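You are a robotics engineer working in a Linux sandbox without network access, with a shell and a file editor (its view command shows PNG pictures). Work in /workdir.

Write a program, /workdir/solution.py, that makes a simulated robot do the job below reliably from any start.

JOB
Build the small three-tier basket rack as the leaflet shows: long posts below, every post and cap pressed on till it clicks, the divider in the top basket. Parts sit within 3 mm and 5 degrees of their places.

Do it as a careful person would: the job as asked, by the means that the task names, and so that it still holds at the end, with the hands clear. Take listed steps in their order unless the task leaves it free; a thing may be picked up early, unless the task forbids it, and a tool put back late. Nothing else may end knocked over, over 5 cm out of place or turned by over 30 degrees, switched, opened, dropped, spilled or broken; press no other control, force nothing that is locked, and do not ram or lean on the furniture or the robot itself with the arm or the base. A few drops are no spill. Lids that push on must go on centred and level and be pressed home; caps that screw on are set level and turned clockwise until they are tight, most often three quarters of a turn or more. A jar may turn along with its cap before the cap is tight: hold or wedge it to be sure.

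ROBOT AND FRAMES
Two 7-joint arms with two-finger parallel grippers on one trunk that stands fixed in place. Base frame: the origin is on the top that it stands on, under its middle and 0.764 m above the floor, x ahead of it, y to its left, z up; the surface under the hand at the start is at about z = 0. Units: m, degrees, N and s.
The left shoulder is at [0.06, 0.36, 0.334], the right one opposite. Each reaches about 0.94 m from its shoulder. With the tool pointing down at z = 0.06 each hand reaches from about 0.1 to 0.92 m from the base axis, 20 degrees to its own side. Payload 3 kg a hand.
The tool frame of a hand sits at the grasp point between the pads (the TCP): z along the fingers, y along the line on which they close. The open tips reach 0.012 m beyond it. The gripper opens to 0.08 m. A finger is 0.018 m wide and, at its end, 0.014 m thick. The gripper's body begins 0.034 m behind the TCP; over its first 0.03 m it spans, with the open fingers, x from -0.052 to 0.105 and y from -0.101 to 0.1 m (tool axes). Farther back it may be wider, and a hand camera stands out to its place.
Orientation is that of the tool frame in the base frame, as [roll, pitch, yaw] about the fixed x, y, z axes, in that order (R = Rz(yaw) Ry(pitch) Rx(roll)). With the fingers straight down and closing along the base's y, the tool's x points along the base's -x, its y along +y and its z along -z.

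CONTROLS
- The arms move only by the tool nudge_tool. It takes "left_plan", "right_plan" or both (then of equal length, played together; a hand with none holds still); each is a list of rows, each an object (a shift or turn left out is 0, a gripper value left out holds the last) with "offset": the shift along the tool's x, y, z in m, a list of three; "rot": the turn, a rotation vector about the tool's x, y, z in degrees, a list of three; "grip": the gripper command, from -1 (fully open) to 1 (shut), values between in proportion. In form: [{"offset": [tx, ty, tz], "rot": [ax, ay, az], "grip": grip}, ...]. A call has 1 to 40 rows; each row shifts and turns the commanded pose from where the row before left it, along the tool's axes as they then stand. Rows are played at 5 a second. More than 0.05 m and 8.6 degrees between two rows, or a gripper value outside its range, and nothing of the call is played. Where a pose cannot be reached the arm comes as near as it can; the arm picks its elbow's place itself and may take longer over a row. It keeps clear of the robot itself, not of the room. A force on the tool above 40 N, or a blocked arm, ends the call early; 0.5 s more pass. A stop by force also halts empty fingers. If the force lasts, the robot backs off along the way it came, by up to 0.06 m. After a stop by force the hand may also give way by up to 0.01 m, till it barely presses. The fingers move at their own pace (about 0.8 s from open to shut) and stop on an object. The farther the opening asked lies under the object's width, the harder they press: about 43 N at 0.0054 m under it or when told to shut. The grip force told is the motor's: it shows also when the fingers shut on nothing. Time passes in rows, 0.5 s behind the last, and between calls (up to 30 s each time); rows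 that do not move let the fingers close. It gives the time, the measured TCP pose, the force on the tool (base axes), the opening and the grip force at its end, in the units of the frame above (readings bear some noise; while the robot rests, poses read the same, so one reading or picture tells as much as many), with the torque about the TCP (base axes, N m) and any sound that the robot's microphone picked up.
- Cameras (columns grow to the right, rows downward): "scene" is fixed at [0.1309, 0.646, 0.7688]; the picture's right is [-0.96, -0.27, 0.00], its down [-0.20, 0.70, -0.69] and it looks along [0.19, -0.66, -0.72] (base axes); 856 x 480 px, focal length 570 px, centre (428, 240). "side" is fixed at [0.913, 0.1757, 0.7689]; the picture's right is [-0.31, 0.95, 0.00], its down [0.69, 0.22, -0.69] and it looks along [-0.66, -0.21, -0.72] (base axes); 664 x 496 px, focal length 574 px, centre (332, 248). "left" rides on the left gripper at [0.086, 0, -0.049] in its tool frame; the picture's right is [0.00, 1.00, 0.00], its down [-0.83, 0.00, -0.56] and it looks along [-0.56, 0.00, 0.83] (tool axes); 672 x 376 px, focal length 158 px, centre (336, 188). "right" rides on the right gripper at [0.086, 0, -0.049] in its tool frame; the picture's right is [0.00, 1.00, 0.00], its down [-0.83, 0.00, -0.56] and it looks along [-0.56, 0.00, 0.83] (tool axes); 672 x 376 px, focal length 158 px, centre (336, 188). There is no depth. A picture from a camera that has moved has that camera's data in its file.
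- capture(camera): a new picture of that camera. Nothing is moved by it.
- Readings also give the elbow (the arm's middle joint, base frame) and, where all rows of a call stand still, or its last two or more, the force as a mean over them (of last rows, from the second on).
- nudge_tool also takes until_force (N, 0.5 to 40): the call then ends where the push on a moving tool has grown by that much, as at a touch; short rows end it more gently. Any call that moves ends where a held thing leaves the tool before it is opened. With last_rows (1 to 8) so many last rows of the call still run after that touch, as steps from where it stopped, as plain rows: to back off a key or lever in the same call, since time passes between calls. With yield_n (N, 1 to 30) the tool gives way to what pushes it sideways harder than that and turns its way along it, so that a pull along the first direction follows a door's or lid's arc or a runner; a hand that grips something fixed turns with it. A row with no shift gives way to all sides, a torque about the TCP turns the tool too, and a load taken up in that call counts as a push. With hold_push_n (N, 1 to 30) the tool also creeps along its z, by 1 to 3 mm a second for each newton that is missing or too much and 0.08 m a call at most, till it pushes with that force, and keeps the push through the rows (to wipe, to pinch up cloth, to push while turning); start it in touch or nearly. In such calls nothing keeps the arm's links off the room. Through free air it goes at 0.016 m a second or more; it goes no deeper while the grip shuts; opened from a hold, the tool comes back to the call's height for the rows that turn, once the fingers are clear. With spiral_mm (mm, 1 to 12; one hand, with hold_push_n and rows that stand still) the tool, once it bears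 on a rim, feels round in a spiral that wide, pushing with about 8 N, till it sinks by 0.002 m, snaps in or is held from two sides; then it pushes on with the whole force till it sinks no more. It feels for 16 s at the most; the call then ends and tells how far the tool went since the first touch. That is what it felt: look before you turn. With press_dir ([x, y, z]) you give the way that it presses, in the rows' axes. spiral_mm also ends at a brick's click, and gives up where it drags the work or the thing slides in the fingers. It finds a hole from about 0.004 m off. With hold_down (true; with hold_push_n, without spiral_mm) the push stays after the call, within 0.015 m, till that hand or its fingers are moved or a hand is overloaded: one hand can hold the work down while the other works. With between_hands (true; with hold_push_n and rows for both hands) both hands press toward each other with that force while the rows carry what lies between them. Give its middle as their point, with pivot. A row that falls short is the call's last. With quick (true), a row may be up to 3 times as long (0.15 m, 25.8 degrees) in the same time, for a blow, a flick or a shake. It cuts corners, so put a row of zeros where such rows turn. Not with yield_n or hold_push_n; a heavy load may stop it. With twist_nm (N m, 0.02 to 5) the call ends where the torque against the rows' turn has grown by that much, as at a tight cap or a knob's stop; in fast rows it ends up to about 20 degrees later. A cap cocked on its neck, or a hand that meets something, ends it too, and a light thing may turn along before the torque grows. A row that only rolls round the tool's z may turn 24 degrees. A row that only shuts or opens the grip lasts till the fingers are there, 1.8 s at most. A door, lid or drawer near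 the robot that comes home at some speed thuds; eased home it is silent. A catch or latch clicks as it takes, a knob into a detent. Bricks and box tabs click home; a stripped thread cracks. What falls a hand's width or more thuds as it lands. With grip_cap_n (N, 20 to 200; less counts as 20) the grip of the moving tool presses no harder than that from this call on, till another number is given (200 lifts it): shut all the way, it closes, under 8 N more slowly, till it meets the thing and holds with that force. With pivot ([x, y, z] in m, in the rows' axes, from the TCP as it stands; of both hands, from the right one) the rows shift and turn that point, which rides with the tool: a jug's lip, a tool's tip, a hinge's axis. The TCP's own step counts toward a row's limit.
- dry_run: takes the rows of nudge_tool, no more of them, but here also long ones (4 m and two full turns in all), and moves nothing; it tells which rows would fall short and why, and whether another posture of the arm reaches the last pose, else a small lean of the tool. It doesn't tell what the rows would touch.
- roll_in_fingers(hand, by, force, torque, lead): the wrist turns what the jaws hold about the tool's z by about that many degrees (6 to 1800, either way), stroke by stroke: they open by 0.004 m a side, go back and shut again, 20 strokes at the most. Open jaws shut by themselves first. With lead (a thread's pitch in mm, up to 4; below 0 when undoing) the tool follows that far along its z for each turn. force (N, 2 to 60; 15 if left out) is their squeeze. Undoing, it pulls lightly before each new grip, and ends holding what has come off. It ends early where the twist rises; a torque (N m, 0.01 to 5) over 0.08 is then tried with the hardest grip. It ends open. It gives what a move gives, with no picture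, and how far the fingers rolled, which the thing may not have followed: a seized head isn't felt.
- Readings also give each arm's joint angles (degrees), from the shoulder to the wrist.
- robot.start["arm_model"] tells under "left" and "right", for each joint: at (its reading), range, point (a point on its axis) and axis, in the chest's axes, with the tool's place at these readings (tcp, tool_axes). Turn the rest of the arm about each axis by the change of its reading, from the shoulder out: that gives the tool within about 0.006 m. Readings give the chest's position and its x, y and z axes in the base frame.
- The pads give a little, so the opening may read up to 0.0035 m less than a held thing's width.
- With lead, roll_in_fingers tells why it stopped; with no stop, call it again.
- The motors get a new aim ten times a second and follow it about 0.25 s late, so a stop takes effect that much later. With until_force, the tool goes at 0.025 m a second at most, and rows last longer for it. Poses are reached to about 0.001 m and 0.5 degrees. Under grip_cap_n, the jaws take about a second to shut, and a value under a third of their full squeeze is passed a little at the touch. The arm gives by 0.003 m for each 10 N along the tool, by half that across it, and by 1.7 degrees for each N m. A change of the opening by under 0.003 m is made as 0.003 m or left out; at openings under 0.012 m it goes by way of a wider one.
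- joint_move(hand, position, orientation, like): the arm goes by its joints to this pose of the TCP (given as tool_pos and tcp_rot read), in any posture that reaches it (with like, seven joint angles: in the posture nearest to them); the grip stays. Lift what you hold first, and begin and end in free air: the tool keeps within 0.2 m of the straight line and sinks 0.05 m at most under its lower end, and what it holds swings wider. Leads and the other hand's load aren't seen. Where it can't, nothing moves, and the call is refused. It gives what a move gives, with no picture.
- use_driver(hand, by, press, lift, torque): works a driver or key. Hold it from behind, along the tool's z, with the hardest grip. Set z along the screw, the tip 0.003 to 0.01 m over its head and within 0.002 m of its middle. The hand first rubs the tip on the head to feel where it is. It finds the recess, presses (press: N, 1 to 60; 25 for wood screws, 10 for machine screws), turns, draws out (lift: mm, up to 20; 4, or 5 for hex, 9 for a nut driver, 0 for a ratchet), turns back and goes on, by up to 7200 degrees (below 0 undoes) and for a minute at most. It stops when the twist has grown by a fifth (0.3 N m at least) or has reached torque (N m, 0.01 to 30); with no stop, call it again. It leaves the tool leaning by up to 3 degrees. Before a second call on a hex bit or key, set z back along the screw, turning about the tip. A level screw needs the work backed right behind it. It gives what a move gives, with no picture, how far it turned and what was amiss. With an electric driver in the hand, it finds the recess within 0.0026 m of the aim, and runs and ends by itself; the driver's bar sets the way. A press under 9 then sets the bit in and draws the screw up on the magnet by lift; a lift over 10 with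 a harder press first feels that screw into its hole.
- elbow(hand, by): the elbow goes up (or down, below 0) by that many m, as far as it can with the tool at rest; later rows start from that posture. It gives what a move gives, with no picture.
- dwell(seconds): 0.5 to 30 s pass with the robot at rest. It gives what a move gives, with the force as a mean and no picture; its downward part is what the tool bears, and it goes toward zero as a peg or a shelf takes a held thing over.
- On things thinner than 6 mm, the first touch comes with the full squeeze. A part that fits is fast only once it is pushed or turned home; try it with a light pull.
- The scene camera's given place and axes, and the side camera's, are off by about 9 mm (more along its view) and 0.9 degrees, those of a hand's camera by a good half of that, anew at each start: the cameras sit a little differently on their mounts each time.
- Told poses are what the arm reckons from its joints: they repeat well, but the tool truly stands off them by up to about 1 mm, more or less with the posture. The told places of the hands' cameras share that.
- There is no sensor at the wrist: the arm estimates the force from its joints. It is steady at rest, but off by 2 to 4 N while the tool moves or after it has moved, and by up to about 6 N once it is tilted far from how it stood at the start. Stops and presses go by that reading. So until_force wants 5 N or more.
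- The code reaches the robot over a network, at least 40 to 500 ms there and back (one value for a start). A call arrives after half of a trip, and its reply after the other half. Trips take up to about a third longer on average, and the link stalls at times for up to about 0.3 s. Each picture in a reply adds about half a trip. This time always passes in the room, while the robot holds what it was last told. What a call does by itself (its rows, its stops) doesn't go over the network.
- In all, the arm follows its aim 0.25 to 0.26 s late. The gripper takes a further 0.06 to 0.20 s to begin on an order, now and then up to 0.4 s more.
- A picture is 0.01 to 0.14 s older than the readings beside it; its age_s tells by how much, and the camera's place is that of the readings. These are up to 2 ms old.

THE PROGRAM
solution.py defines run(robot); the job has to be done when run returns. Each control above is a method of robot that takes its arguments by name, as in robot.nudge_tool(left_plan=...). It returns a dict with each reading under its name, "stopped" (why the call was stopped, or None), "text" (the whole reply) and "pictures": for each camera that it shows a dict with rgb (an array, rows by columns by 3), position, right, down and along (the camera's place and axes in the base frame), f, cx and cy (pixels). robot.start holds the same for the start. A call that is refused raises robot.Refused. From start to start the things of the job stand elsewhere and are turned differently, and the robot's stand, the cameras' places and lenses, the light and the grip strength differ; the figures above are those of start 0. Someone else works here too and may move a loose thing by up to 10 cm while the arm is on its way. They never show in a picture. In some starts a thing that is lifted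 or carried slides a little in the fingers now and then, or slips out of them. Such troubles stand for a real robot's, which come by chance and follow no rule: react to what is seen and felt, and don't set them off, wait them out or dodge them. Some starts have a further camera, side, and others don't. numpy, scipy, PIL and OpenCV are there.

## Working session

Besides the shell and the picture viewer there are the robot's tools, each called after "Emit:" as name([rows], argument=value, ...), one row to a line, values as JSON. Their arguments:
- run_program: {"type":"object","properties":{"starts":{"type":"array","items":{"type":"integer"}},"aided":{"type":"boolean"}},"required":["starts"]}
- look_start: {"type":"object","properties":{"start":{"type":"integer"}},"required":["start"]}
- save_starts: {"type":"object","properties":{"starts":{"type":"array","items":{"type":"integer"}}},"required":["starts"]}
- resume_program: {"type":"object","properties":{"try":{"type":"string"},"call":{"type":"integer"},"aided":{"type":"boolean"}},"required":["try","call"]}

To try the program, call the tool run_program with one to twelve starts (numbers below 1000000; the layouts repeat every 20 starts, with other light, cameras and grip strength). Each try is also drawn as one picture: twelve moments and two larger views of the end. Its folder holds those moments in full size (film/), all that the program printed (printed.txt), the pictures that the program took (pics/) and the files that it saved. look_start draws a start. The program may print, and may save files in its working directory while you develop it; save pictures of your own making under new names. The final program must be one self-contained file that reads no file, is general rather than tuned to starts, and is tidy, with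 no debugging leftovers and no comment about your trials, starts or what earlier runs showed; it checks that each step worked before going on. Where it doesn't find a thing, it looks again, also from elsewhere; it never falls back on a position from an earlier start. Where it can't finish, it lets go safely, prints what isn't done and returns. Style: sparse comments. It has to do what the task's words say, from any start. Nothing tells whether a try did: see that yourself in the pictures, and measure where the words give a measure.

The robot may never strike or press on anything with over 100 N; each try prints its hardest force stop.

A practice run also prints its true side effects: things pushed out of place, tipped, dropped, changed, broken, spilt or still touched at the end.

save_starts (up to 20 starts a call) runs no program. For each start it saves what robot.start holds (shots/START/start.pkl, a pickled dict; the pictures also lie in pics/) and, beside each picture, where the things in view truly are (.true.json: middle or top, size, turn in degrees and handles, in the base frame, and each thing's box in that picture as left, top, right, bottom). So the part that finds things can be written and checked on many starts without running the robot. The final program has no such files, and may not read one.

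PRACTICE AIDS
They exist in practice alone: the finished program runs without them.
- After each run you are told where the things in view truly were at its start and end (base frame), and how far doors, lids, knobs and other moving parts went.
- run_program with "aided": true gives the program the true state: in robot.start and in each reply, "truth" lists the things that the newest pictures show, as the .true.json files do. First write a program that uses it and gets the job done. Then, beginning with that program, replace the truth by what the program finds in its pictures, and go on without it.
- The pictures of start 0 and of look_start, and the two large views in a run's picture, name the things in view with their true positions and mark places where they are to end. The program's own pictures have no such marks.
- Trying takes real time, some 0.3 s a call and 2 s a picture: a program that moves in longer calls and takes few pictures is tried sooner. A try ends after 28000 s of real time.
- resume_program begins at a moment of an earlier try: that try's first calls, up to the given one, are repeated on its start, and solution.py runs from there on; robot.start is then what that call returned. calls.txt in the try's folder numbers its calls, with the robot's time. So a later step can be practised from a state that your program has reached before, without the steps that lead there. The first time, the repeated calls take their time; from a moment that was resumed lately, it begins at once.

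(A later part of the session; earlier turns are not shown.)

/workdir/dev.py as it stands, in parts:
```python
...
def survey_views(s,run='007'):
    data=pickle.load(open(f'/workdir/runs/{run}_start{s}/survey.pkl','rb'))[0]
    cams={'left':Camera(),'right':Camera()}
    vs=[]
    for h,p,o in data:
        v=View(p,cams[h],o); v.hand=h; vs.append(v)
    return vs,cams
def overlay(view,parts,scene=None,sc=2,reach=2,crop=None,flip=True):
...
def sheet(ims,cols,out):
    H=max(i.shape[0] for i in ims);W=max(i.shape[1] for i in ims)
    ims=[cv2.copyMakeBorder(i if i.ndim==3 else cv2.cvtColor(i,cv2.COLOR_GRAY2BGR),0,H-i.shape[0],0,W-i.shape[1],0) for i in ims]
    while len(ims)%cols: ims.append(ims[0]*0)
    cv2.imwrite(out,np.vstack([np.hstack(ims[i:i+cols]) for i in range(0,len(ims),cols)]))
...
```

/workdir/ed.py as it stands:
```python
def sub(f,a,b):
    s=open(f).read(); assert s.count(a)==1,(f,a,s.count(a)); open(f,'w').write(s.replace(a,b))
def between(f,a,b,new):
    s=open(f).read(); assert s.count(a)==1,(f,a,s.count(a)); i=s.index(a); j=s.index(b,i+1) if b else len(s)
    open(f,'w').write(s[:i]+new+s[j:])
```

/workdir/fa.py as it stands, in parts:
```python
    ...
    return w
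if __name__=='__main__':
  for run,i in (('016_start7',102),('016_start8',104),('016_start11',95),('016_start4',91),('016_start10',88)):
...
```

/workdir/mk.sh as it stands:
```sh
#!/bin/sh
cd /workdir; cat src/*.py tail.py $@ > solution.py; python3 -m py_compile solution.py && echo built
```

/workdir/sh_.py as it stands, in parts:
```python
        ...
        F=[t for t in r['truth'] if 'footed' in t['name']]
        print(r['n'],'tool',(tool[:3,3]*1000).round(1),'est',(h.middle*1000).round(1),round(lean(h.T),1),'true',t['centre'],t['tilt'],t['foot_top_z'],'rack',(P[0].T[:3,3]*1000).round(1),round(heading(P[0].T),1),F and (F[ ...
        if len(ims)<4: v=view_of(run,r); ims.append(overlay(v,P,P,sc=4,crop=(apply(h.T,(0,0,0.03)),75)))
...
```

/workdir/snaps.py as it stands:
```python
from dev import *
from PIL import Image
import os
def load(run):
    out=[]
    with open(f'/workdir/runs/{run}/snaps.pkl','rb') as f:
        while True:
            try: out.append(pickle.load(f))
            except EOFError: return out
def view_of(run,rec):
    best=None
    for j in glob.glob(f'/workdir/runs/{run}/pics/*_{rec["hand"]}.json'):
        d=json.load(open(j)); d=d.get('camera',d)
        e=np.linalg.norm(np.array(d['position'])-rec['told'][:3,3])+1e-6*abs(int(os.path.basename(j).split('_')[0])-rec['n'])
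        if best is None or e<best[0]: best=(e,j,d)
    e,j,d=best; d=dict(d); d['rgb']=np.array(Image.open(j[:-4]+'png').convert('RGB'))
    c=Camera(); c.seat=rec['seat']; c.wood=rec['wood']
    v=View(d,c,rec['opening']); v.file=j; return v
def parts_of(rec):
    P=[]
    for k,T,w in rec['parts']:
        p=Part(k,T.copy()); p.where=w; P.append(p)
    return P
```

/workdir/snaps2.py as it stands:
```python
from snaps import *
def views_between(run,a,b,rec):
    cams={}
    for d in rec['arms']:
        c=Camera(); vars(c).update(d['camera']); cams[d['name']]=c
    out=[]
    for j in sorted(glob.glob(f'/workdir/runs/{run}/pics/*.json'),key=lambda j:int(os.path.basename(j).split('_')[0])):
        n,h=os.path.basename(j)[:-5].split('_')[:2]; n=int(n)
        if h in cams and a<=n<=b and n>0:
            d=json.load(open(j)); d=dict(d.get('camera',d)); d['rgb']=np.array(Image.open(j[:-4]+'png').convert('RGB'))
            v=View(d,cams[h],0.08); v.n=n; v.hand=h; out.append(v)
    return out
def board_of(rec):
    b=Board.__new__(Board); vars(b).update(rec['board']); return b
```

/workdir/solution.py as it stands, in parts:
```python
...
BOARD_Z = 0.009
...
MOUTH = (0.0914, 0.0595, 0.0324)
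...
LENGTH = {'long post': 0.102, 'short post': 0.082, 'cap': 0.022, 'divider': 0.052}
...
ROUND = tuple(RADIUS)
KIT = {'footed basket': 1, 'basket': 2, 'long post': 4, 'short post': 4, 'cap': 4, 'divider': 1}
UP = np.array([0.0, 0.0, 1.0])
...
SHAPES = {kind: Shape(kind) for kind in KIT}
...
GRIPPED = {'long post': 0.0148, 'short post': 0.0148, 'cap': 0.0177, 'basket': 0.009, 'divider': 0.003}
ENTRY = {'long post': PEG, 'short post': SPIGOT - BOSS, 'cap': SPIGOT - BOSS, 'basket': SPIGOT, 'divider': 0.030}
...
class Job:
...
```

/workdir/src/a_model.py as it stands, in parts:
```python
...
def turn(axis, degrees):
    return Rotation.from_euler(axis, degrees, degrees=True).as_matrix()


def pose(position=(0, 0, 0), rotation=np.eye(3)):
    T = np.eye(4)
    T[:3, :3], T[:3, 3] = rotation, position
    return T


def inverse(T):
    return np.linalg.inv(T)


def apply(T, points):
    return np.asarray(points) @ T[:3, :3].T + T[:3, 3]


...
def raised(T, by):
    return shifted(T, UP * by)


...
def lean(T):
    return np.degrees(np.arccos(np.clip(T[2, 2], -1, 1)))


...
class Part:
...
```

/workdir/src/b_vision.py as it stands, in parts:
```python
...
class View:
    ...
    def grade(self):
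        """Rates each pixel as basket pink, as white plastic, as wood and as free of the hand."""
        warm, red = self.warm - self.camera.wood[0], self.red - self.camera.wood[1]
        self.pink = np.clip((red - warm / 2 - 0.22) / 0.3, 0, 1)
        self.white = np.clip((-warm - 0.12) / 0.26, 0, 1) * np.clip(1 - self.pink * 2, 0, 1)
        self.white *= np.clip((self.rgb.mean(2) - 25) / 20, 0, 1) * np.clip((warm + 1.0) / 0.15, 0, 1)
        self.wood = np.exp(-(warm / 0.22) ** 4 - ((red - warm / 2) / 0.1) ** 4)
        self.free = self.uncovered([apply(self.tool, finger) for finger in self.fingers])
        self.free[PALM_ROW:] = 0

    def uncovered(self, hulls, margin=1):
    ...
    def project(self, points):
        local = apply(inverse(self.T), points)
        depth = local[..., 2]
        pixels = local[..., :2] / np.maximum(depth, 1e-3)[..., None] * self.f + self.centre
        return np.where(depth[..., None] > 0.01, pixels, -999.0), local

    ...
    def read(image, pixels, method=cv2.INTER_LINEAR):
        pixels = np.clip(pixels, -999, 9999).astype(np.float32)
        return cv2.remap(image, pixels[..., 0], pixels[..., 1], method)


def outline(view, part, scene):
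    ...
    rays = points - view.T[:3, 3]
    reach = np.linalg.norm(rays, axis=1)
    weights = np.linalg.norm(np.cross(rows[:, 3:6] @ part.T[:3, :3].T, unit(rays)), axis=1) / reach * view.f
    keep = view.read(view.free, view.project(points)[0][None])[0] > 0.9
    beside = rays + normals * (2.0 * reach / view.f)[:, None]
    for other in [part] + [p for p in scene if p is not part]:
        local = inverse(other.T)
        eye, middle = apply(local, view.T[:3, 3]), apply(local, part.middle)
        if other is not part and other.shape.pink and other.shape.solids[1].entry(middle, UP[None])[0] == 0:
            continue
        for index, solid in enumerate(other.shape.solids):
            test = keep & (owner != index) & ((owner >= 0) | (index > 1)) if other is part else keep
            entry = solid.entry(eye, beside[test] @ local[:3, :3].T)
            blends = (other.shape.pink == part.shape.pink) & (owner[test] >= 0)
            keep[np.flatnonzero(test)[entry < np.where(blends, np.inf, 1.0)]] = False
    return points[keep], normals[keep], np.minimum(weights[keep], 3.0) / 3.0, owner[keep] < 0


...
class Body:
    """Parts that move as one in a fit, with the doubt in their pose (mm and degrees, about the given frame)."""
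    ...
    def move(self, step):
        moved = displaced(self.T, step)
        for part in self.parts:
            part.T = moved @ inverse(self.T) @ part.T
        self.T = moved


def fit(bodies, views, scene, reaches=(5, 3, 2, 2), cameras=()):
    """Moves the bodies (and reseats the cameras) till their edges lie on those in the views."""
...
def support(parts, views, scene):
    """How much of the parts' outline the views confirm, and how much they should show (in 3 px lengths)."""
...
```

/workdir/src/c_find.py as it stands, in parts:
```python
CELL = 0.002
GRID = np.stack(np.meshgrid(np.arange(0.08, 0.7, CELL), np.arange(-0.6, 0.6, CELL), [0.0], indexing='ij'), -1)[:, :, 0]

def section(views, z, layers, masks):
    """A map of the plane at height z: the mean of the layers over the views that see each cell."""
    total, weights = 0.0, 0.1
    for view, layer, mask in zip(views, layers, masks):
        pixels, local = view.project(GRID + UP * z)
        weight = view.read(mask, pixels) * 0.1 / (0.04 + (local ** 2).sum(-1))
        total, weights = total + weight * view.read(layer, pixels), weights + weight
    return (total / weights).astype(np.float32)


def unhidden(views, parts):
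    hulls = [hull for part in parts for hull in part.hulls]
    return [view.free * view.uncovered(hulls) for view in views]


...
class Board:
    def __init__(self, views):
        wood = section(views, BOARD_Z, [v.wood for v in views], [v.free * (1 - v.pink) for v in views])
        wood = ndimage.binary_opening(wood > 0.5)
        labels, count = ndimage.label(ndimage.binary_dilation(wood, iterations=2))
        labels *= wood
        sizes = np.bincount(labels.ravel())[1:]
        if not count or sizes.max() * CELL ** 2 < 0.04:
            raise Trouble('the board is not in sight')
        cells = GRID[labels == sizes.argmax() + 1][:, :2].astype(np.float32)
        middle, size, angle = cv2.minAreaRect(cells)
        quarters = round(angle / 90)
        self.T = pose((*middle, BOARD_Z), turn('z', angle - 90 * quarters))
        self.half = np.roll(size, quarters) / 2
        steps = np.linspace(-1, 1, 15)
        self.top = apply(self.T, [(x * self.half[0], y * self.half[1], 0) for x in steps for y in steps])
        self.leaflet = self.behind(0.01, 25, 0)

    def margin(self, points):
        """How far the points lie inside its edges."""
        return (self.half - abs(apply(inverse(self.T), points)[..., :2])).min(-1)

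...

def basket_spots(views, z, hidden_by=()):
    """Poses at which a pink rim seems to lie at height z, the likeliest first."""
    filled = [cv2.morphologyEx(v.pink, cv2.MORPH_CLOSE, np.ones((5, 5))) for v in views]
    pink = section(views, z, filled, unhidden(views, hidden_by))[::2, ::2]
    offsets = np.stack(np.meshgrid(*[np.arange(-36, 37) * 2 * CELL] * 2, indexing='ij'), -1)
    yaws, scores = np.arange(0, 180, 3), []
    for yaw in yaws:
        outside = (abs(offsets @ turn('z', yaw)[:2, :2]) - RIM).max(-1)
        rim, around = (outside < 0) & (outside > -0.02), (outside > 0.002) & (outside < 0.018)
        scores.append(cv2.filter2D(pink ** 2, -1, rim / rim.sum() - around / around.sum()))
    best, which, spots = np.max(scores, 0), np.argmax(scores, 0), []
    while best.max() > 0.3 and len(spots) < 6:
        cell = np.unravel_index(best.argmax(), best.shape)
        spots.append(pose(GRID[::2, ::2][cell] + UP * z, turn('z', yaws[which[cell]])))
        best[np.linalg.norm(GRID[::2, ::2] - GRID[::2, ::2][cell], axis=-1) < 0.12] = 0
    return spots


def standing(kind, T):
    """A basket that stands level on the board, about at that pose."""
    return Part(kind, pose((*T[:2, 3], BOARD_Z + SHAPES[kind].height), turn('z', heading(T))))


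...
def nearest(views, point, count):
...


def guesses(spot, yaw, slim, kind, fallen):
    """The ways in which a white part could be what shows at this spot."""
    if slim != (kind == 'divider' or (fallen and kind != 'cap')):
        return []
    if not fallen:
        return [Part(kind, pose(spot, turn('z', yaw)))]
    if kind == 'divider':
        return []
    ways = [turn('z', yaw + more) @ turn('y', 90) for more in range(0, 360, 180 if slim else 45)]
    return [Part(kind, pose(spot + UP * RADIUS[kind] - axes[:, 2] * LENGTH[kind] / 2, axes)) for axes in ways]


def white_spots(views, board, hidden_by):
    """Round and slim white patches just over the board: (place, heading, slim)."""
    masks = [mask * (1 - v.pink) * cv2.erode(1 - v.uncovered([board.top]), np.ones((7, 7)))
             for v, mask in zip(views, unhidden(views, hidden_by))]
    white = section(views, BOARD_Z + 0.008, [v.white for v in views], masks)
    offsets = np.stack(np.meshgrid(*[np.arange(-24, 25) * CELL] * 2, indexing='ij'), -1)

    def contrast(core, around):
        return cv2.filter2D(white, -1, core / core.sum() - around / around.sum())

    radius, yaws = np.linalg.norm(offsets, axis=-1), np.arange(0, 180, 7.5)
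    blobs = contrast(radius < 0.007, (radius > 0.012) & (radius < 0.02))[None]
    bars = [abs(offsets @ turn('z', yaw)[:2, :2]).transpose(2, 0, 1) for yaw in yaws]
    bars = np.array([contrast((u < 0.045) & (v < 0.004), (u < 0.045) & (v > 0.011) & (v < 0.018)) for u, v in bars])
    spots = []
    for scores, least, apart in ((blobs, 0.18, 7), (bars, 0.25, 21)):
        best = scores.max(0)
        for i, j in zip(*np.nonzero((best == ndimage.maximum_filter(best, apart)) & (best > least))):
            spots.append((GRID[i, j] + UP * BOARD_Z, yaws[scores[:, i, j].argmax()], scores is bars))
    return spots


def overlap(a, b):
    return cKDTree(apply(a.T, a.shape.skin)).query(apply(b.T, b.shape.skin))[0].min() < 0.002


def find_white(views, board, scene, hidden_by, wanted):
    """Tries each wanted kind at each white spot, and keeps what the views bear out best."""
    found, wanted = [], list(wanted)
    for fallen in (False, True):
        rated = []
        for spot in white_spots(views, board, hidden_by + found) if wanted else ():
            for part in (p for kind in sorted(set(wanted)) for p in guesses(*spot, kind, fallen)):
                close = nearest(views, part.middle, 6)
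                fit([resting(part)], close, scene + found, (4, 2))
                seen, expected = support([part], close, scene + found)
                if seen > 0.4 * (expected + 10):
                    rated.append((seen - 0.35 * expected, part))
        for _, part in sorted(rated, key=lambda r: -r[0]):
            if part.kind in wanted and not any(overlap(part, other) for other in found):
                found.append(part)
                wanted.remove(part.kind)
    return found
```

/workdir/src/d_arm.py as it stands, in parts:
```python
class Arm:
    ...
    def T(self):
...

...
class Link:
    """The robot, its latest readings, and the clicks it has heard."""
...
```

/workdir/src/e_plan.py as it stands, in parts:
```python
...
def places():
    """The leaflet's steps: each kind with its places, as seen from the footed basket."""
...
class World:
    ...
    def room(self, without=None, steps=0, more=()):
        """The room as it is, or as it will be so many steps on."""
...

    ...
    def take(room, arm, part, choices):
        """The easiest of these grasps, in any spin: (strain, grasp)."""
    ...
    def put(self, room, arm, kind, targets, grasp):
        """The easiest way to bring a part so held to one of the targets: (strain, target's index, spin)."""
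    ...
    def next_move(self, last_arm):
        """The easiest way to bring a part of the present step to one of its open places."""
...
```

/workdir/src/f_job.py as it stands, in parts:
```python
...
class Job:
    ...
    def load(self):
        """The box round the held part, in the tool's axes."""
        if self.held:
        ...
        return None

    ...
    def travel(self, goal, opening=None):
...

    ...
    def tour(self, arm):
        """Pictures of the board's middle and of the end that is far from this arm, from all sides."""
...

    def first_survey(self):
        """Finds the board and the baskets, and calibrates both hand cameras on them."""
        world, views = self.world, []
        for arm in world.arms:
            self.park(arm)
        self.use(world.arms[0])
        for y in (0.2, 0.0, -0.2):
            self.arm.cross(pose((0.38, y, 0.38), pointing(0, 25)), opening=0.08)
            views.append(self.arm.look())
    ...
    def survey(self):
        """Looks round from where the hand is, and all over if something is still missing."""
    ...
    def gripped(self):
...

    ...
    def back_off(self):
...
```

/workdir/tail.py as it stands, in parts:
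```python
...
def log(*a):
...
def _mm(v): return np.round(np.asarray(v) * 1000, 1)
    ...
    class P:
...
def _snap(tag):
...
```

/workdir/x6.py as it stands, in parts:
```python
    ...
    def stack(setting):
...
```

View /workdir/v/a.png

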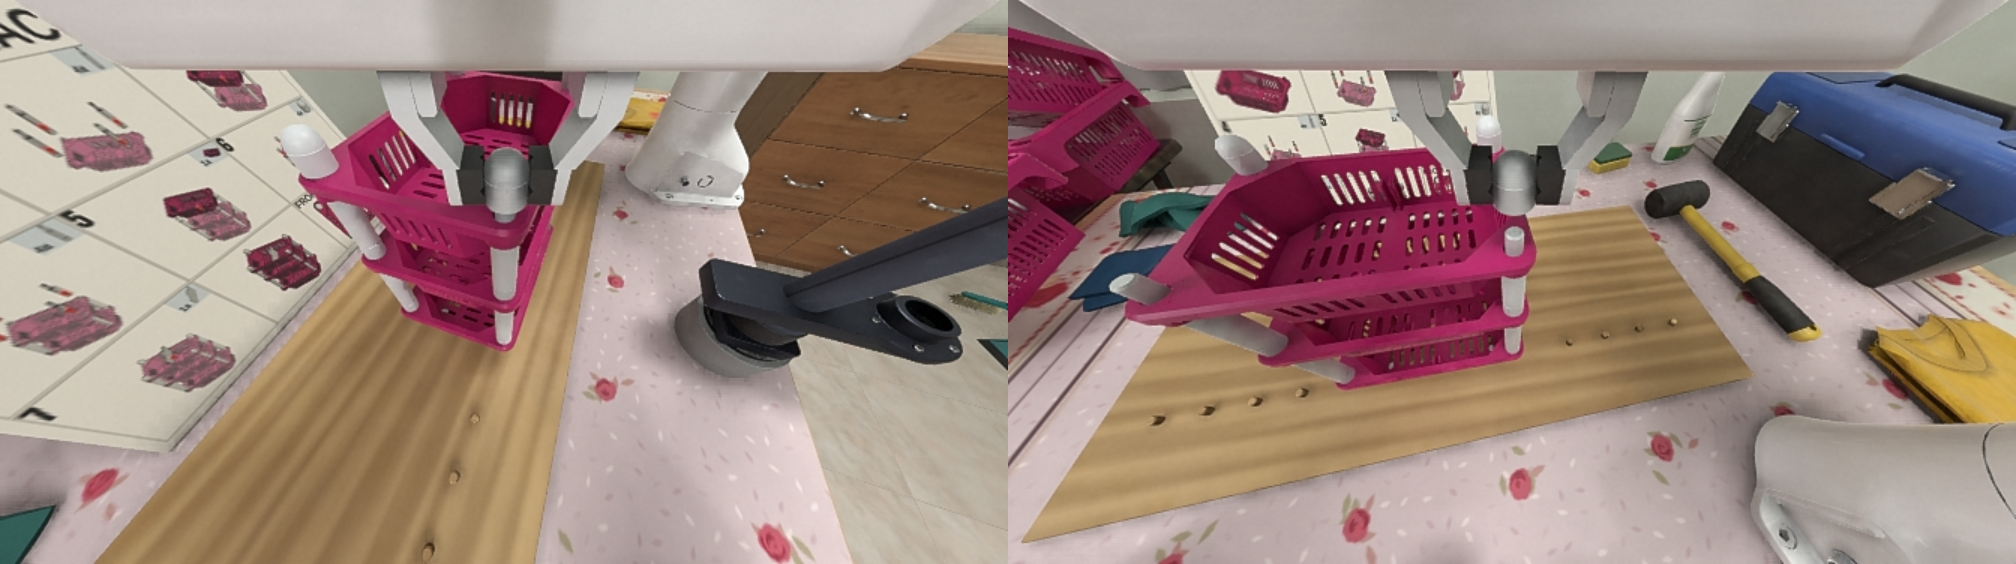

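```bash
cd /workdir; cat > inj.py <<'EOF'

# ---- development only: let the held part go somewhere on its way
_rng = np.random.default_rng(); _D = {'rows': None}
_call1 = Link.call
def _dropping(self, control, **k):
    j = _S['job']
    key = j and j.arm and f'{j.arm.name}_plan'
    if control != 'nudge_tool' or not j or not j.held or _D['rows'] is None or key not in k or 'until_force' in k or not j.gripped():
        return _call1(self, control, **k)
    rows = k[key]
    if len(rows) <= _D['rows']:
        _D['rows'] -= len(rows); return _call1(self, control, **k)
    n = _D['rows']; _D['rows'] = None
    rows = [dict(r) for r in rows[:n + 3]]; rows[n]['grip'] = float(1 - (GRIPPED[j.held.kind] + 0.012) / 0.04)
    log(f'  note INJECT {j.held.kind}')
    _call1(self, control, **{key: rows})
    self.reply = dict(_call1(self, control, **{key: [{'grip': 1.0}]}), stopped='the held thing left the tool')
    return self.reply
Link.call = _dropping
EOF
cat > e3.py <<'EOF'
def _run(robot):
    j = Job(robot); _S['job'] = j; j.survey(); w = j.world; P = places(); fallen = []
    for kind, step in (('long post', 0), ('long post', 0), ('cap', 4), ('short post', 2), ('short post', 2), ('cap', 4), ('divider', 5), ('cap', 4), ('basket', 1)):
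        try:
            w.to_do = [P[step]]; m = w.next_move(j.arm)
            if not m: log('no move', kind); continue
            j.take(m); _D['rows'] = int(_rng.integers(1, 16))
            _, k, spin = w.put(w.room(m.part), j.arm, kind, [w.rack[0].T @ T for T in P[step][1]], inverse(j.hold))
            j.travel(raised(w.rack[0].T @ P[step][1][k] @ spin, ENTRY[kind] + 0.016) @ inverse(j.hold))
            _D['rows'] = 0; j.arm.move(raised(j.arm.aim, 0.001))
        except Trouble as e:
            log('  note', e)
        at = j.arm.T[:3, 3]; j.back_off(); r = robot.dwell(seconds=3); _S['n'] += 1
        print(kind, 'let go near', _mm(at).round())
    w.to_do = P; n = _S['n']
    views = [v for arm in w.arms for v in j.tour(arm)]
    truth = {(t['name'], tuple(t['centre'])): t for v in views for t in v.truth or ()}
    _snap('final'); pickle.dump((n, list(truth.values())), open('truth.pkl', 'wb'))
EOF
./mk.sh inj.py e3.py
```

```text
built
```

Emit:
run_program(starts=[3,5,6,14], aided=true)

```text
start 3: the program ran to its end; ended at 606 s after 315 calls; force stops 0; side effects: none; picture: runs/018_start3/film.png
truly, at the start (base frame, m): small footed basket middle [0.31, 0.02, 0.041], turned -90.0 degrees; small basket middle [0.41, 0.265, 0.032], turned -90.0 degrees; small basket middle [0.41, -0.225, 0.032], turned -90.0 degrees; basket divider middle [0.45, -0.04, 0.035], turned -90.0 degrees; long post middle [0.26, 0.185, 0.06], turned -90.0 degrees; long post middle [0.26, 0.235, 0.06], turned -90.0 degrees; long post middle [0.26, 0.285, 0.06], turned -90.0 degrees; long post middle [0.26, 0.335, 0.06], turned -90.0 degrees; short post middle [0.26, -0.145, 0.05], turned -90.0 degrees; short post middle [0.26, -0.195, 0.05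], turned -90.0 degrees; short post middle [0.26, -0.245, 0.05], turned -90.0 degrees; short post middle [0.26, -0.295, 0.05], turned -90.0 degrees; post cap middle [0.507, 0.124, 0.02], turned 13.0 degrees; post cap middle [0.423, -0.068, 0.02], turned 142.0 degrees; post cap middle [0.467, 0.091, 0.02], turned -14.0 degrees; post cap middle [0.468, 0.008, 0.02], turned -126.0 degrees
truly, at the end (base frame, m): small footed basket middle [0.31, 0.02, 0.041], turned -90.0 degrees; small basket middle [0.41, 0.265, 0.032], turned -90.0 degrees; small basket middle [0.428, -0.143, 0.046], turned -15.0 degrees; basket divider middle [0.315, 0.021, 0.065], turned -94.0 degrees; long post middle [0.261, 0.185, 0.06], turned -92.0 degrees; long post middle [0.318, 0.069, 0.069], turned -104.0 degrees; long post middle [0.26, 0.285, 0.06], turned -90.0 degrees; long post middle [0.26, 0.335, 0.06], turned -90.0 degrees; short post middle [0.259, -0.145, 0.05], turned -98.0 degrees; short post middle [0.275, -0.178, 0.05], turned -91.0 degrees; short post middle [0.26, -0.245, 0.05], turned -90.0 degrees; short post middle [0.26, -0.295, 0.05], turned -90.0 degrees; post cap middle [0.507, 0.124, 0.02], turned 12.0 degrees; post cap middle [0.423, -0.068, 0.02], turned 142.0 degrees; post cap middle [0.441, 0.049, 0.02], turned 19.0 degrees; post cap middle [0.469, 0.008, 0.02], turned -125.0 degrees
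long post let go near [260. 185. 199.]
long post let go near [344.  -6. 198.]
cap let go near [428.  31. 188.]
short post let go near [ 261. -144.  179.]
short post let go near [ 295. -152.  197.]
cap let go near [468.   9. 139.]
divider let go near [310.  20. 275.]
cap let go near [424. -67.  33.]
basket let go near [ 358. -115.  191.]
cpu 21 calls 315

start 5: the program ran to its end; ended at 533 s after 304 calls; force stops 0; side effects: none; picture: runs/018_start5/film.png
truly, at the start (base frame, m): small footed basket middle [0.31, 0.02, 0.041], turned -90.0 degrees; small basket middle [0.419, 0.281, 0.032], turned 95.0 degrees; small basket middle [0.41, -0.225, 0.032], turned -90.0 degrees; basket divider middle [0.45, -0.04, 0.035], turned -90.0 degrees; long post middle [0.26, 0.185, 0.06], turned -90.0 degrees; long post middle [0.26, 0.235, 0.06], turned -90.0 degrees; long post middle [0.26, 0.285, 0.06], turned -90.0 degrees; long post middle [0.26, 0.335, 0.06], turned -90.0 degrees; short post middle [0.26, -0.145, 0.05], turned -90.0 degrees; short post middle [0.26, -0.195, 0.05], turned -90.0 degrees; short post middle [0.26, -0.245, 0.05], turned -90.0 degrees; short post middle [0.26, -0.295, 0.05], turned -90.0 degrees; post cap middle [0.311, 0.235, 0.02], turned 39.0 degrees; post cap middle [0.441, -0.067, 0.02], turned 63.0 degrees; post cap middle [0.471, 0.021, 0.02], turned 8.0 degrees; post cap middle [0.425, 0.016, 0.02], turned 135.0 degrees
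truly, at the end (base frame, m): small footed basket middle [0.309, 0.02, 0.041], turned -90.0 degrees; small basket middle [0.419, 0.281, 0.032], turned 95.0 degrees; small basket middle [0.374, -0.228, 0.032], turned -75.0 degrees; basket divider middle [0.309, 0.008, 0.05], turned -91.0 degrees; long post middle [0.24, 0.241, 0.017], turned -160.0 degrees; long post middle [0.281, 0.289, 0.017], turned -21.0 degrees; long post middle [0.26, 0.285, 0.06], turned -90.0 degrees; long post middle [0.26, 0.335, 0.06], turned -90.0 degrees; short post middle [0.288, -0.086, 0.017], turned -73.0 degrees; short post middle [0.23, -0.233, 0.017], turned -25.0 degrees; short post middle [0.26, -0.244, 0.05], turned -90.0 degrees; short post middle [0.26, -0.295, 0.05], turned -90.0 degrees; post cap middle [0.311, 0.235, 0.02], turned 39.0 degrees; post cap middle [0.444, -0.067, 0.02], turned 64.0 degrees; post cap middle [0.421, -0.064, 0.02], turned 91.0 degrees; post cap middle [0.365, 0.107, 0.071], turned 62.0 degrees
long post let go near [259. 186. 199.]
long post let go near [260. 235. 138.]
cap let go near [374. -59. 254.]
short post let go near [365. -67. 232.]
short post let go near [ 259. -196.  179.]
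cap let go near [366. 108. 264.]
divider let go near [311.  20. 275.]
cap let go near [446. -67.  42.]
basket let go near [ 346. -200.  190.]
cpu 22 calls 304

start 6: the program ran to its end; ended at 491 s after 313 calls; force stops 0; side effects: none; picture: runs/018_start6/film.png
truly, at the start (base frame, m): small footed basket middle [0.31, 0.02, 0.041], turned -90.0 degrees; small basket middle [0.41, 0.265, 0.032], turned -90.0 degrees; small basket middle [0.41, -0.225, 0.032], turned -90.0 degrees; basket divider middle [0.45, -0.04, 0.035], turned -90.0 degrees; long post middle [0.26, 0.185, 0.06], turned -90.0 degrees; long post middle [0.26, 0.235, 0.06], turned -90.0 degrees; long post middle [0.26, 0.285, 0.06], turned -90.0 degrees; long post middle [0.26, 0.335, 0.06], turned -90.0 degrees; short post middle [0.26, -0.145, 0.05], turned -90.0 degrees; short post middle [0.26, -0.195, 0.05], turned -90.0 degrees; short post middle [0.26, -0.245, 0.05], turned -90.0 degrees; short post middle [0.26, -0.295, 0.05], turned -90.0 degrees; post cap middle [0.407, 0.025, 0.02], turned 58.0 degrees; post cap middle [0.476, -0.073, 0.02], turned -106.0 degrees; post cap middle [0.513, 0.177, 0.02], turned -164.0 degrees; post cap middle [0.494, 0.03, 0.02], turned 109.0 degrees
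truly, at the end (base frame, m): small footed basket middle [0.252, 0.027, 0.075], turned -83.0 degrees; small basket middle [0.41, 0.266, 0.032], turned -90.0 degrees; small basket middle [0.398, -0.095, 0.047], turned -10.0 degrees; basket divider middle [0.338, 0.017, 0.035], turned -92.0 degrees; long post middle [0.342, -0.047, 0.026], turned -79.0 degrees; long post middle [0.294, 0.136, 0.06], turned -100.0 degrees; long post middle [0.26, 0.286, 0.06], turned -90.0 degrees; long post middle [0.26, 0.336, 0.06], turned -90.0 degrees; short post middle [0.427, -0.037, 0.029], turned -87.0 degrees; short post middle [0.3, -0.139, 0.017], turned -96.0 degrees; short post middle [0.26, -0.244, 0.05], turned -90.0 degrees; short post middle [0.26, -0.294, 0.05], turned -90.0 degrees; post cap middle [0.376, 0.086, 0.02], turned -27.0 degrees; post cap middle [0.476, -0.072, 0.02], turned -106.0 degrees; post cap middle [0.513, 0.178, 0.02], turned -164.0 degrees; post cap middle [0.45, 0.054, 0.02], turned 134.0 degrees
long post let go near [365. -66. 200.]
long post let go near [312.  83. 200.]
cap let go near [406.  25.  57.]
short post let go near [364. -66. 232.]
short post let go near [365. -67. 232.]
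cap let go near [370.  96. 246.]
divider let go near [310.  20. 275.]
cap let go near [422.  72. 212.]
basket let go near [ 359. -106.  191.]
cpu 21 calls 313

start 14: the program ran to its end; ended at 446 s after 306 calls; force stops 0; side effects: none; picture: runs/018_start14/film.png
truly, at the start (base frame, m): small footed basket middle [0.308, 0.026, 0.041], turned -90.0 degrees; small basket middle [0.407, 0.271, 0.032], turned -90.0 degrees; small basket middle [0.408, -0.219, 0.032], turned -90.0 degrees; basket divider middle [0.448, -0.034, 0.035], turned -90.0 degrees; long post middle [0.257, 0.191, 0.06], turned -90.0 degrees; long post middle [0.257, 0.241, 0.06], turned -90.0 degrees; long post middle [0.257, 0.291, 0.06], turned -90.0 degrees; long post middle [0.257, 0.341, 0.06], turned -90.0 degrees; short post middle [0.258, -0.139, 0.05], turned -90.0 degrees; short post middle [0.258, -0.189, 0.05], turned -90.0 degrees; short post middle [0.258, -0.239, 0.05], turned -90.0 degrees; short post middle [0.258, -0.289, 0.05], turned -90.0 degrees; post cap middle [0.43, -0.088, 0.02], turned -113.0 degrees; post cap middle [0.503, -0.109, 0.02], turned -153.0 degrees; post cap middle [0.509, -0.146, 0.02], turned -6.0 degrees; post cap middle [0.484, 0.006, 0.02], turned -24.0 degrees
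truly, at the end (base frame, m): small footed basket middle [0.308, 0.026, 0.041], turned -90.0 degrees; small basket middle [0.407, 0.271, 0.032], turned -90.0 degrees; small basket middle [0.409, -0.219, 0.032], turned -90.0 degrees; basket divider middle [0.457, -0.058, 0.027], turned -159.0 degrees; long post middle [0.276, 0.004, 0.026], turned 5.0 degrees; long post middle [0.448, -0.126, 0.017], turned -102.0 degrees; long post middle [0.257, 0.291, 0.06], turned -90.0 degrees; long post middle [0.257, 0.341, 0.06], turned -90.0 degrees; short post middle [0.24, -0.164, 0.017], turned -60.0 degrees; short post middle [0.252, -0.087, 0.017], turned -57.0 degrees; short post middle [0.258, -0.239, 0.05], turned -90.0 degrees; short post middle [0.258, -0.289, 0.05], turned -90.0 degrees; post cap middle [0.431, -0.085, 0.02], turned -112.0 degrees; post cap middle [0.503, -0.109, 0.02], turned -153.0 degrees; post cap middle [0.509, -0.146, 0.02], turned -6.0 degrees; post cap middle [0.465, 0.018, 0.02], turned -51.0 degrees
long post let go near [364. -60. 162.]
long post let go near [363. -60. 161.]
cap let go near [430. -81. 141.]
short post let go near [ 305. -103.  202.]
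short post let go near [363. -60. 231.]
cap let go near [450.  37. 175.]
divider let go near [430. -25. 190.]
basket let go near [ 344. -194.  191.]
cpu 20 calls 306
```

```bash
cd /workdir; python3 - <<'EOF'
import pickle,cv2,glob,numpy as np
for s in (3,5,6,14):
    n,T=pickle.load(open(f'runs/018_start{s}/truth.pkl','rb')); seen=[]
    for t in T:
        if any(np.linalg.norm(np.subtract(t['centre'],c))<0.004 for c in seen): continue
        seen.append(t['centre'])
        if t['tilt']>2: print(s,t['name'],t['centre'],'tilt',t['tilt'],t['foot_top_z'])
ims=[cv2.imread(sorted(glob.glob(f'runs/018_start{s}/film/*'))[-1]) for s in (3,5,6,14)]
print(ims[0].shape)
cv2.imwrite('v/a.png',np.vstack([np.hstack(ims[:2]),np.hstack(ims[2:])]))
EOF
grep -c look runs/018_start3/log.txt; grep -h "TROUBLE\|note\|parts" runs/018*/log.txt | sed 's/parts.*missing/missing/' | sort | uniq -c
```

```text
3 small basket [0.428, -0.143, 0.046] tilt 10 [0.002, 0.09]
3 basket divider [0.315, 0.021, 0.065] tilt 26 [0.021, 0.108]
5 basket divider [0.309, 0.008, 0.05] tilt 173 [0.018, 0.083]
5 long post [0.24, 0.241, 0.017] tilt 90 [0.006, 0.028]
5 long post [0.281, 0.289, 0.017] tilt 90 [0.007, 0.028]
5 short post [0.288, -0.086, 0.017] tilt 90 [0.006, 0.028]
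5 short post [0.23, -0.233, 0.017] tilt 90 [0.006, 0.028]
6 small footed basket [0.252, 0.027, 0.075] tilt 83 [0.003, 0.146]
6 small basket [0.398, -0.095, 0.047] tilt 16 [0.004, 0.09]
6 long post [0.342, -0.047, 0.026] tilt 87 [0.014, 0.038]
6 short post [0.427, -0.037, 0.029] tilt 90 [0.019, 0.038]
6 short post [0.3, -0.139, 0.017] tilt 90 [0.008, 0.026]
14 basket divider [0.457, -0.058, 0.027] tilt 87 [0.016, 0.038]
14 long post [0.276, 0.004, 0.026] tilt 90 [0.017, 0.035]
14 long post [0.448, -0.126, 0.017] tilt 90 [0.006, 0.028]
14 short post [0.24, -0.164, 0.017] tilt 90 [0.007, 0.027]
14 short post [0.252, -0.087, 0.017] tilt 90 [0.007, 0.027]
(400, 640, 3)
44
      4   missing []
      4   note INJECT basket
      8   note INJECT cap
      4   note INJECT divider
      7   note INJECT long post
      8   note INJECT short post
     21   note left arm: the held thing left the tool
     10   note right arm: the held thing left the tool
      1   note the cap is no longer where it was
      2   note the fingers met something at the cap
      1   note the long post is no longer where it was
      1 TROUBLE in take: the cap is no longer where it was
      2 TROUBLE in take: the fingers met something at the cap
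      1 TROUBLE in take: the long post is no longer where it was
```

View /workdir/v/a.png

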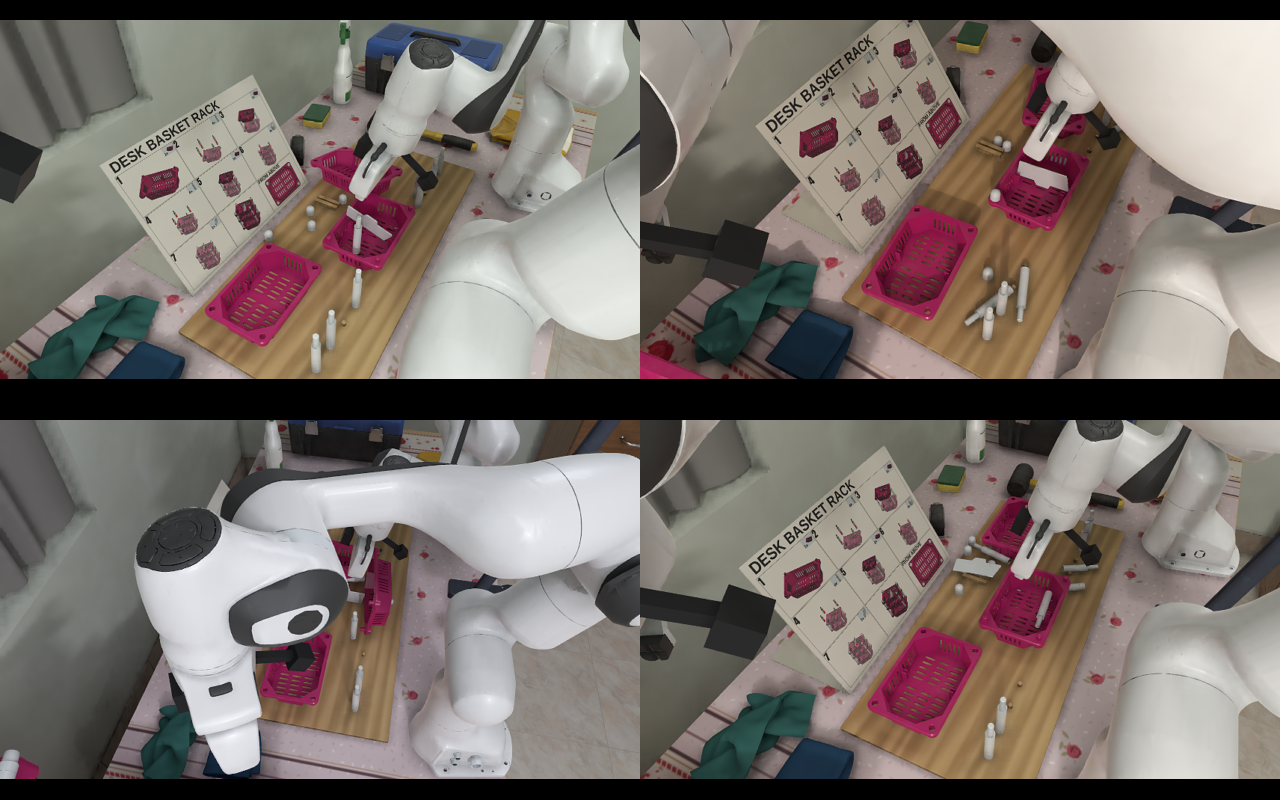

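```bash
cd /workdir; python3 - <<'EOF'
from ed import *
f='src/b_vision.py'
sub(f,"""[0] == 0:
            continue
""","""[0] == 0:
            ways = beside @ local[:3, :3].T
            crossing = eye[:2] - ways[:, :2] * eye[2] / ways[:, 2:]
            keep &= (eye[2] + ways[:, 2] > 0) | (abs(crossing) < MOUTH[:2]).all(1)
            continue
""")
f='src/c_find.py'
between(f,"def section(","def unhidden",'''def section(views, cells, layers, masks, doubt=0.1):
    """A map of the cells: the mean of the layers over the views that see each, the nearer counting more."""
    total, weights = 0.0, doubt
    for view, layer, mask in zip(views, layers, masks):
        pixels, local = view.project(cells)
        weight = view.read(mask, pixels) * 0.1 / (0.04 + (local ** 2).sum(-1))
        total, weights = total + weight * view.read(layer, pixels), weights + weight
    return (total / weights).astype(np.float32)


''')
sub(f,"section(views, BOARD_Z, [v.wood","section(views, GRID + UP * BOARD_Z, [v.wood")
sub(f,"""    filled = [cv2.morphologyEx(v.pink, cv2.MORPH_CLOSE, np.ones((5, 5))) for v in views]
    pink = section(views, z, filled, unhidden(views, hidden_by))[::2, ::2]
""","""    pink = section(views, COARSE + UP * z, [v.solid_pink for v in views], [v.free for v in views])
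""")
sub(f,"def basket_spots(views, z, hidden_by=()):","def basket_spots(views, z):")
s=open(f).read().replace("GRID[::2, ::2]","COARSE").replace("\n\n\ndef section(","\nCOARSE = GRID[::2, ::2]\n\n\ndef section("); open(f,'w').write(s)
sub('src/b_vision.py',"        self.white = np.clip((-warm","        self.solid_pink = cv2.morphologyEx(self.pink, cv2.MORPH_CLOSE, np.ones((5, 5)))\n        self.white = np.clip((-warm")
sub(f,"section(views, BOARD_Z + 0.008, [v.white","section(views, GRID + UP * (BOARD_Z + 0.008), [v.white")
between(f,"def guesses(","def white_spots","")
between(f,"def overlap(",None,'''def overlap(a, b):
    """Whether two parts would take up much of the same room."""
    gaps = cKDTree(apply(a.T, a.shape.skin)).query(apply(b.T, b.shape.skin))[0]
    return (gaps < 0.005).mean() > 0.3


def adrift(part):
    """A body for a part that may lie in any way."""
    return Body([part], (5, 5, 5, 8, 8, 0.01 if part.kind in ROUND else 8), pose(part.middle, part.T[:3, :3]))


def merit(part, body, views, scene, reaches):
    """Fits the part, and tells by how much the views bear it out; below 0 if they do not."""
    close = nearest(views, part.middle, 8)
    fit([body(part)], close, scene, reaches)
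    seen, expected = support([part], close, scene)
    return seen - 0.42 * (expected + 10)


def find_standing(views, board, scene, wanted):
    """Tries each wanted kind upright at each white spot, and keeps what the views bear out best."""
    found, wanted = [], [kind for kind in wanted if kind != 'basket']
    spots = white_spots(views, board, [p for p in scene if not p.shape.pink]) if wanted else []
    tried = [Part(kind, pose(spot, turn('z', yaw))) for spot, yaw, slim in spots
             for kind in sorted(set(wanted)) if slim == (kind == 'divider')]
    for rating, part in sorted(((merit(p, resting, views, scene, (4, 2)), p) for p in tried), key=lambda r: -r[0]):
        if rating > 0 and part.kind in wanted and not any(overlap(other, part) for other in found):
            found.append(part)
            wanted.remove(part.kind)
    return found


def unexplained(views, board, scene, pink):
    """Rates the space over the board by how well the views bear out a further part of that colour in each cell."""
    if pink:
        layers, masks = [4 * v.solid_pink - 3 for v in views], unhidden(views, scene)
    else:
        backdrop = [board.top] + [hull for p in scene if p.shape.pink for hull in p.hulls]
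        layers = [v.white - 3 * v.wood - 0.5 * v.pink for v in views]
        masks = [mask * (1 - v.uncovered(backdrop, 0))
                 for v, mask in zip(views, unhidden(views, [p for p in scene if not p.shape.pink]))]
    layers = [cv2.dilate(layer, np.ones((3, 3))) for layer in layers]
    space = np.stack([section(views, COARSE + UP * z, layers, masks, 2.0) for z in np.arange(0, 0.33, 2 * CELL)], -1)
    return np.where(board.margin(COARSE)[..., None] > -0.08, space, -1)


def likely_poses(kind, space, count=6):
    """Distinct poses at which the part would fill well rated cells, found by climbing from many random ones."""
    rng, cells = np.random.default_rng(0), np.argwhere(space > 0.7 * max(space.max(), 0.3))
    if not len(cells):
        return []
    middle = Part(kind, np.eye(4)).middle
    probes = rng.permutation(SHAPES[kind].skin)[:80] - middle
    probes -= np.clip(probes, -0.002, 0.002)

    def rate(places, turns):
        points = places[:, None] + probes @ turns.transpose(0, 2, 1) - COARSE[0, 0]
        return ndimage.map_coordinates(space, points.transpose(2, 0, 1) / (2 * CELL), order=1, cval=-1).mean(1)

    turns = Rotation.from_quat(rng.normal(size=(20000, 4))).as_matrix()
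    places = COARSE[0, 0] + rng.choice(cells, len(turns)) * 2 * CELL - (turns @ rng.choice(probes, len(turns))[..., None])[..., 0]
    rating = rate(places, turns)
    for step in np.geomspace(1, 0.05, 150):
        best = np.argsort(-rating)[:400]
        places, turns, rating = places[best], turns[best], rating[best]
        moved = places + rng.normal(size=places.shape) * 0.008 * step
        turned = Rotation.from_rotvec(rng.normal(size=places.shape) * 0.15 * step).as_matrix() @ turns
        new = rate(moved, turned)
        better = new > rating
        places[better], turns[better], rating[better] = moved[better], turned[better], new[better]
    poses = []
    for i in np.argsort(-rating):
        T = pose(places[i] - turns[i] @ middle, turns[i])
        if rating[i] > 0.05 and len(poses) < count and all(apart(kind, T, other) > 0.015 for other in poses):
            poses.append(T)
    return poses


def apart(kind, A, B):
    """How far a part's corners lie from each other in the two poses, its symmetries aside."""
    corners = np.outer([0, LENGTH[kind]], UP) if kind in ROUND else SHAPES[kind].vertices
    return min(np.linalg.norm(apply(A @ pose(rotation=turn('z', yaw)), corners) - apply(B, corners), axis=1).max()
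               for yaw in (0, 180))


def find_fallen(views, board, scene, wanted):
    """Finds wanted parts in whatever way they lie."""
    found, wanted = [], list(wanted)
    for pink in (True, False):
        while kinds := sorted({kind for kind in wanted if (kind == 'basket') == pink}):
            known = scene + found
            space = unexplained(views, board, known, pink)
            tried = [Part(kind, T) for kind in kinds for T in likely_poses(kind, space)]
            rated = [(merit(p, adrift, views, known, (8, 8, 5, 3, 2) if pink else (5, 3, 2)), p) for p in tried]
            rated = [(rating, p) for rating, p in rated if rating > 0 and not any(overlap(q, p) for q in known)]
            if not rated:
                break
            found.append(max(rated, key=lambda r: r[0])[1])
            wanted.remove(found[-1].kind)
    return found


def right_way_up(cap, views, scene):
    """A cap looks much the same lying as standing, so both are tried."""
    ways = [np.eye(3)] + [turn('z', yaw) @ turn('y', 90) for yaw in range(0, 360, 45)]
    tried = [Part('cap', pose(cap.middle - axes[:, 2] * LENGTH['cap'] / 2, axes)) for axes in ways]
    others = [p for p in scene if p is not cap]
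    ratings = [merit(p, adrift, views, others, (3, 2)) for p in tried]
    cap.T = tried[np.argmax(ratings * np.r_[1.15, np.ones(8)])].T
''')
EOF
cat > x7.py <<'EOF'
from snaps2 import *
from fa import world_of
def dataset(s,run='018'):
    run=f'{run}_start{s}'; R=load(run); r=R[-1]; n,T=pickle.load(open(f'runs/{run}/truth.pkl','rb'))
    first=[x for x in R if x['tag']=='first_survey'][0]
    return views_between(run,n+1,10**6,r),board_of(r),parts_of(first),T,r
def report(P,T):
    for p in P:
        c=[t for t in T if NAMES.get(t['name'])==p.kind]; t=min(c,key=lambda t:np.linalg.norm(np.array(t['centre'])-p.middle))
        print('   ',p.kind,(p.middle*1000).round(),'err',((p.middle-t['centre'])*1000).round(1),'tilt',round(lean(p.T)),t['tilt'])
if __name__=='__main__':
  ims=[]
  for s in map(int,sys.argv[1:]):
    V,b,P,T,r=dataset(s); t=time.time(); keep=[]
    for p in P:
        m=merit(p,resting,V,P,(4,2,2))
        if m>0 or p.kind=='footed basket': keep.append(p)
    miss=lambda:list((Counter(KIT)-Counter(p.kind for p in keep)).elements())
    print(s,len(V),'views; lost',miss())
    new=find_standing(V,b,keep,miss()); keep+=new; print('  standing',round(time.time()-t)); report(new,T)
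    new=find_fallen(V,b,keep,miss()); keep+=new; print('  fallen',round(time.time()-t)); report(new,T)
    caps=[p for p in keep if p.kind=='cap']
    for c in caps: right_way_up(c,V,keep)
    print('  caps',round(time.time()-t),[round(lean(c.T)) for c in caps],'missing',miss())
    ims+=[overlay(v,keep,keep,sc=1) for v in (V[1],V[4],V[-4])]
  sheet(ims,3,'v/a.png')
EOF
python3 x7.py 3 5 14 6
```

```text
3 19 views; lost ['basket', 'long post', 'short post', 'cap', 'divider']
  standing 9
    short post [ 276. -177.   51.] err [0.7 0.8 0.9] tilt 0 0
    cap [441.  50.  21.] err [-0.3  0.6  1. ] tilt 0 0
  fallen 26
    basket [ 429. -142.   47.] err [0.7 0.9 0.9] tilt 10 10
    divider [315.  22.  66.] err [0.3 0.8 1. ] tilt 26 26
    long post [318.  69.  69.] err [ 0.2  0.  -0.2] tilt 0 0
  caps 28 [1, 2, 2, 1] missing []
5 18 views; lost ['basket', 'long post', 'long post', 'short post', 'short post', 'cap', 'cap', 'divider']
  standing 9
    cap [421. -63.  21.] err [0.1 0.5 0.9] tilt 0 0
  fallen 50
    basket [ 374. -227.   32.] err [-0.4  0.6  0.2] tilt 0 0
    long post [240. 242.  19.] err [0.1 0.9 1.6] tilt 90 90
    long post [281. 290.  19.] err [-0.   1.2  1.7] tilt 90 90
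    short post [ 229. -234.   17.] err [-0.9 -0.8  0.4] tilt 90 90
    divider [309.   9.  51.] err [0.5 0.8 1.2] tilt 173 173
    cap [365. 107.  72.] err [-0.1 -0.2  1.2] tilt 3 0
  caps 52 [2, 2, 3, 3] missing ['short post']
14 18 views; lost ['long post', 'long post', 'short post', 'short post', 'cap', 'divider']
  standing 9
    cap [465.  20.  21.] err [0.4 1.8 0.5] tilt 0 0
  fallen 37
    long post [276.   5.  27.] err [0.1 1.3 0.7] tilt 90 90
    short post [ 240. -163.   17.] err [0.5 1.3 0.4] tilt 90 90
    divider [457. -57.  28.] err [0.2 0.9 0.6] tilt 87 87
    long post [ 448. -124.   18.] err [0.2 1.6 0.9] tilt 90 90
    short post [252. -85.  18.] err [0.5 1.6 0.7] tilt 89 90
  caps 38 [3, 1, 1, 2] missing []
6 18 views; lost ['basket', 'long post', 'long post', 'short post', 'short post', 'cap', 'cap', 'cap', 'divider']
  standing 9
    divider [337.  17.  36.] err [-0.9  0.5  0.7] tilt 0 0
    long post [293. 136.  61.] err [-0.8 -0.4  0.6] tilt 0 0
    cap [449.  55.  21.] err [-1.1  0.7  0.5] tilt 0 0
    cap [375.  86.  20.] err [-0.9  0.   0.3] tilt 0 0
  fallen 27
    basket [397. -95.  47.] err [-1.3 -0.1  0.4] tilt 16 16
    short post [425. -37.  29.] err [-2.   0.4 -0. ] tilt 90 90
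  caps 28 [3, 1, 2] missing ['long post', 'short post', 'cap']
```

```bash
cd /workdir; cat > x8.py <<'EOF'
from x7 import *
V,b,P,T,r=dataset(5)
keep=[p for p in P if merit(p,resting,V,P,(4,2,2))>0]
keep+=[Part('basket',pose((.374,-.228,.055),turn('z',-75)))]
space=unexplained(V,b,keep,False)
print(space.max())
im=np.clip(space[:, :, 3:8].max(2)*300,0,255).astype(np.uint8)[::-1,::-1]
ims=[cv2.resize(im,None,fx=2,fy=2,interpolation=0)]
c=np.array([.288,-.086,.017])
for yaw in (-73,107):
    R=turn('z',yaw)@turn('y',90); p=Part('short post',pose(c-R[:,2]*0.041,R))
    print(merit(p,adrift,V,keep,(5,3,2)),support([p],nearest(V,p.middle,8),keep),(p.middle*1000).round(),[ (round(a),round(e)) for a,e in (support([p],[v],keep) for v in nearest(V,p.middle,8))])
    ims+=[overlay(v,[p],keep+[p],sc=3,crop=(c,60)) for v in nearest(V,c,4)]
sheet(ims[1:],4,'v/a.png')
i=((c-COARSE[0,0])/0.004).round().astype(int); print(space[i[0]-3:i[0]+4,i[1]-8:i[1]+9:2,i[2]].round(1))
EOF
python3 x8.py
```

```text
0.89539385
-42.47100307007979 (np.float64(1.0211945073081636), np.float64(93.55285137473324)) [288. -86.  16.] [(0, 0), (0, 9), (0, 17), (0, 19), (0, 10), (0, 30), (0, 4), (0, 5)]
-44.62451044954967 (np.float64(0.8843334443273791), np.float64(98.35439022351679)) [288. -86.  16.] [(0, 0), (0, 11), (1, 14), (0, 19), (0, 11), (0, 30), (0, 6), (0, 7)]
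[[-1.5 -1.6 -1.4  0.4  0.  -0.1 -0.2 -0.3 -0.3]
 [-1.4 -1.5 -1.3  0.3  0.1 -0.1 -0.2 -0.3 -0.3]
 [-1.4 -1.4 -1.2  0.2  0.2 -0.  -0.2 -0.3 -0.3]
 [-1.4 -1.3 -1.3 -0.1  0.2  0.  -0.1 -0.3 -0.3]
 [-1.2 -1.3 -1.3 -0.4  0.1  0.1 -0.2 -0.3 -0.3]
 [-1.1 -1.3 -1.5 -0.8  0.3  0.3 -0.1 -0.3 -0.3]
 [-1.1 -1.4 -1.3 -0.7  0.3  0.3 -0.  -0.3 -0.3]]
```

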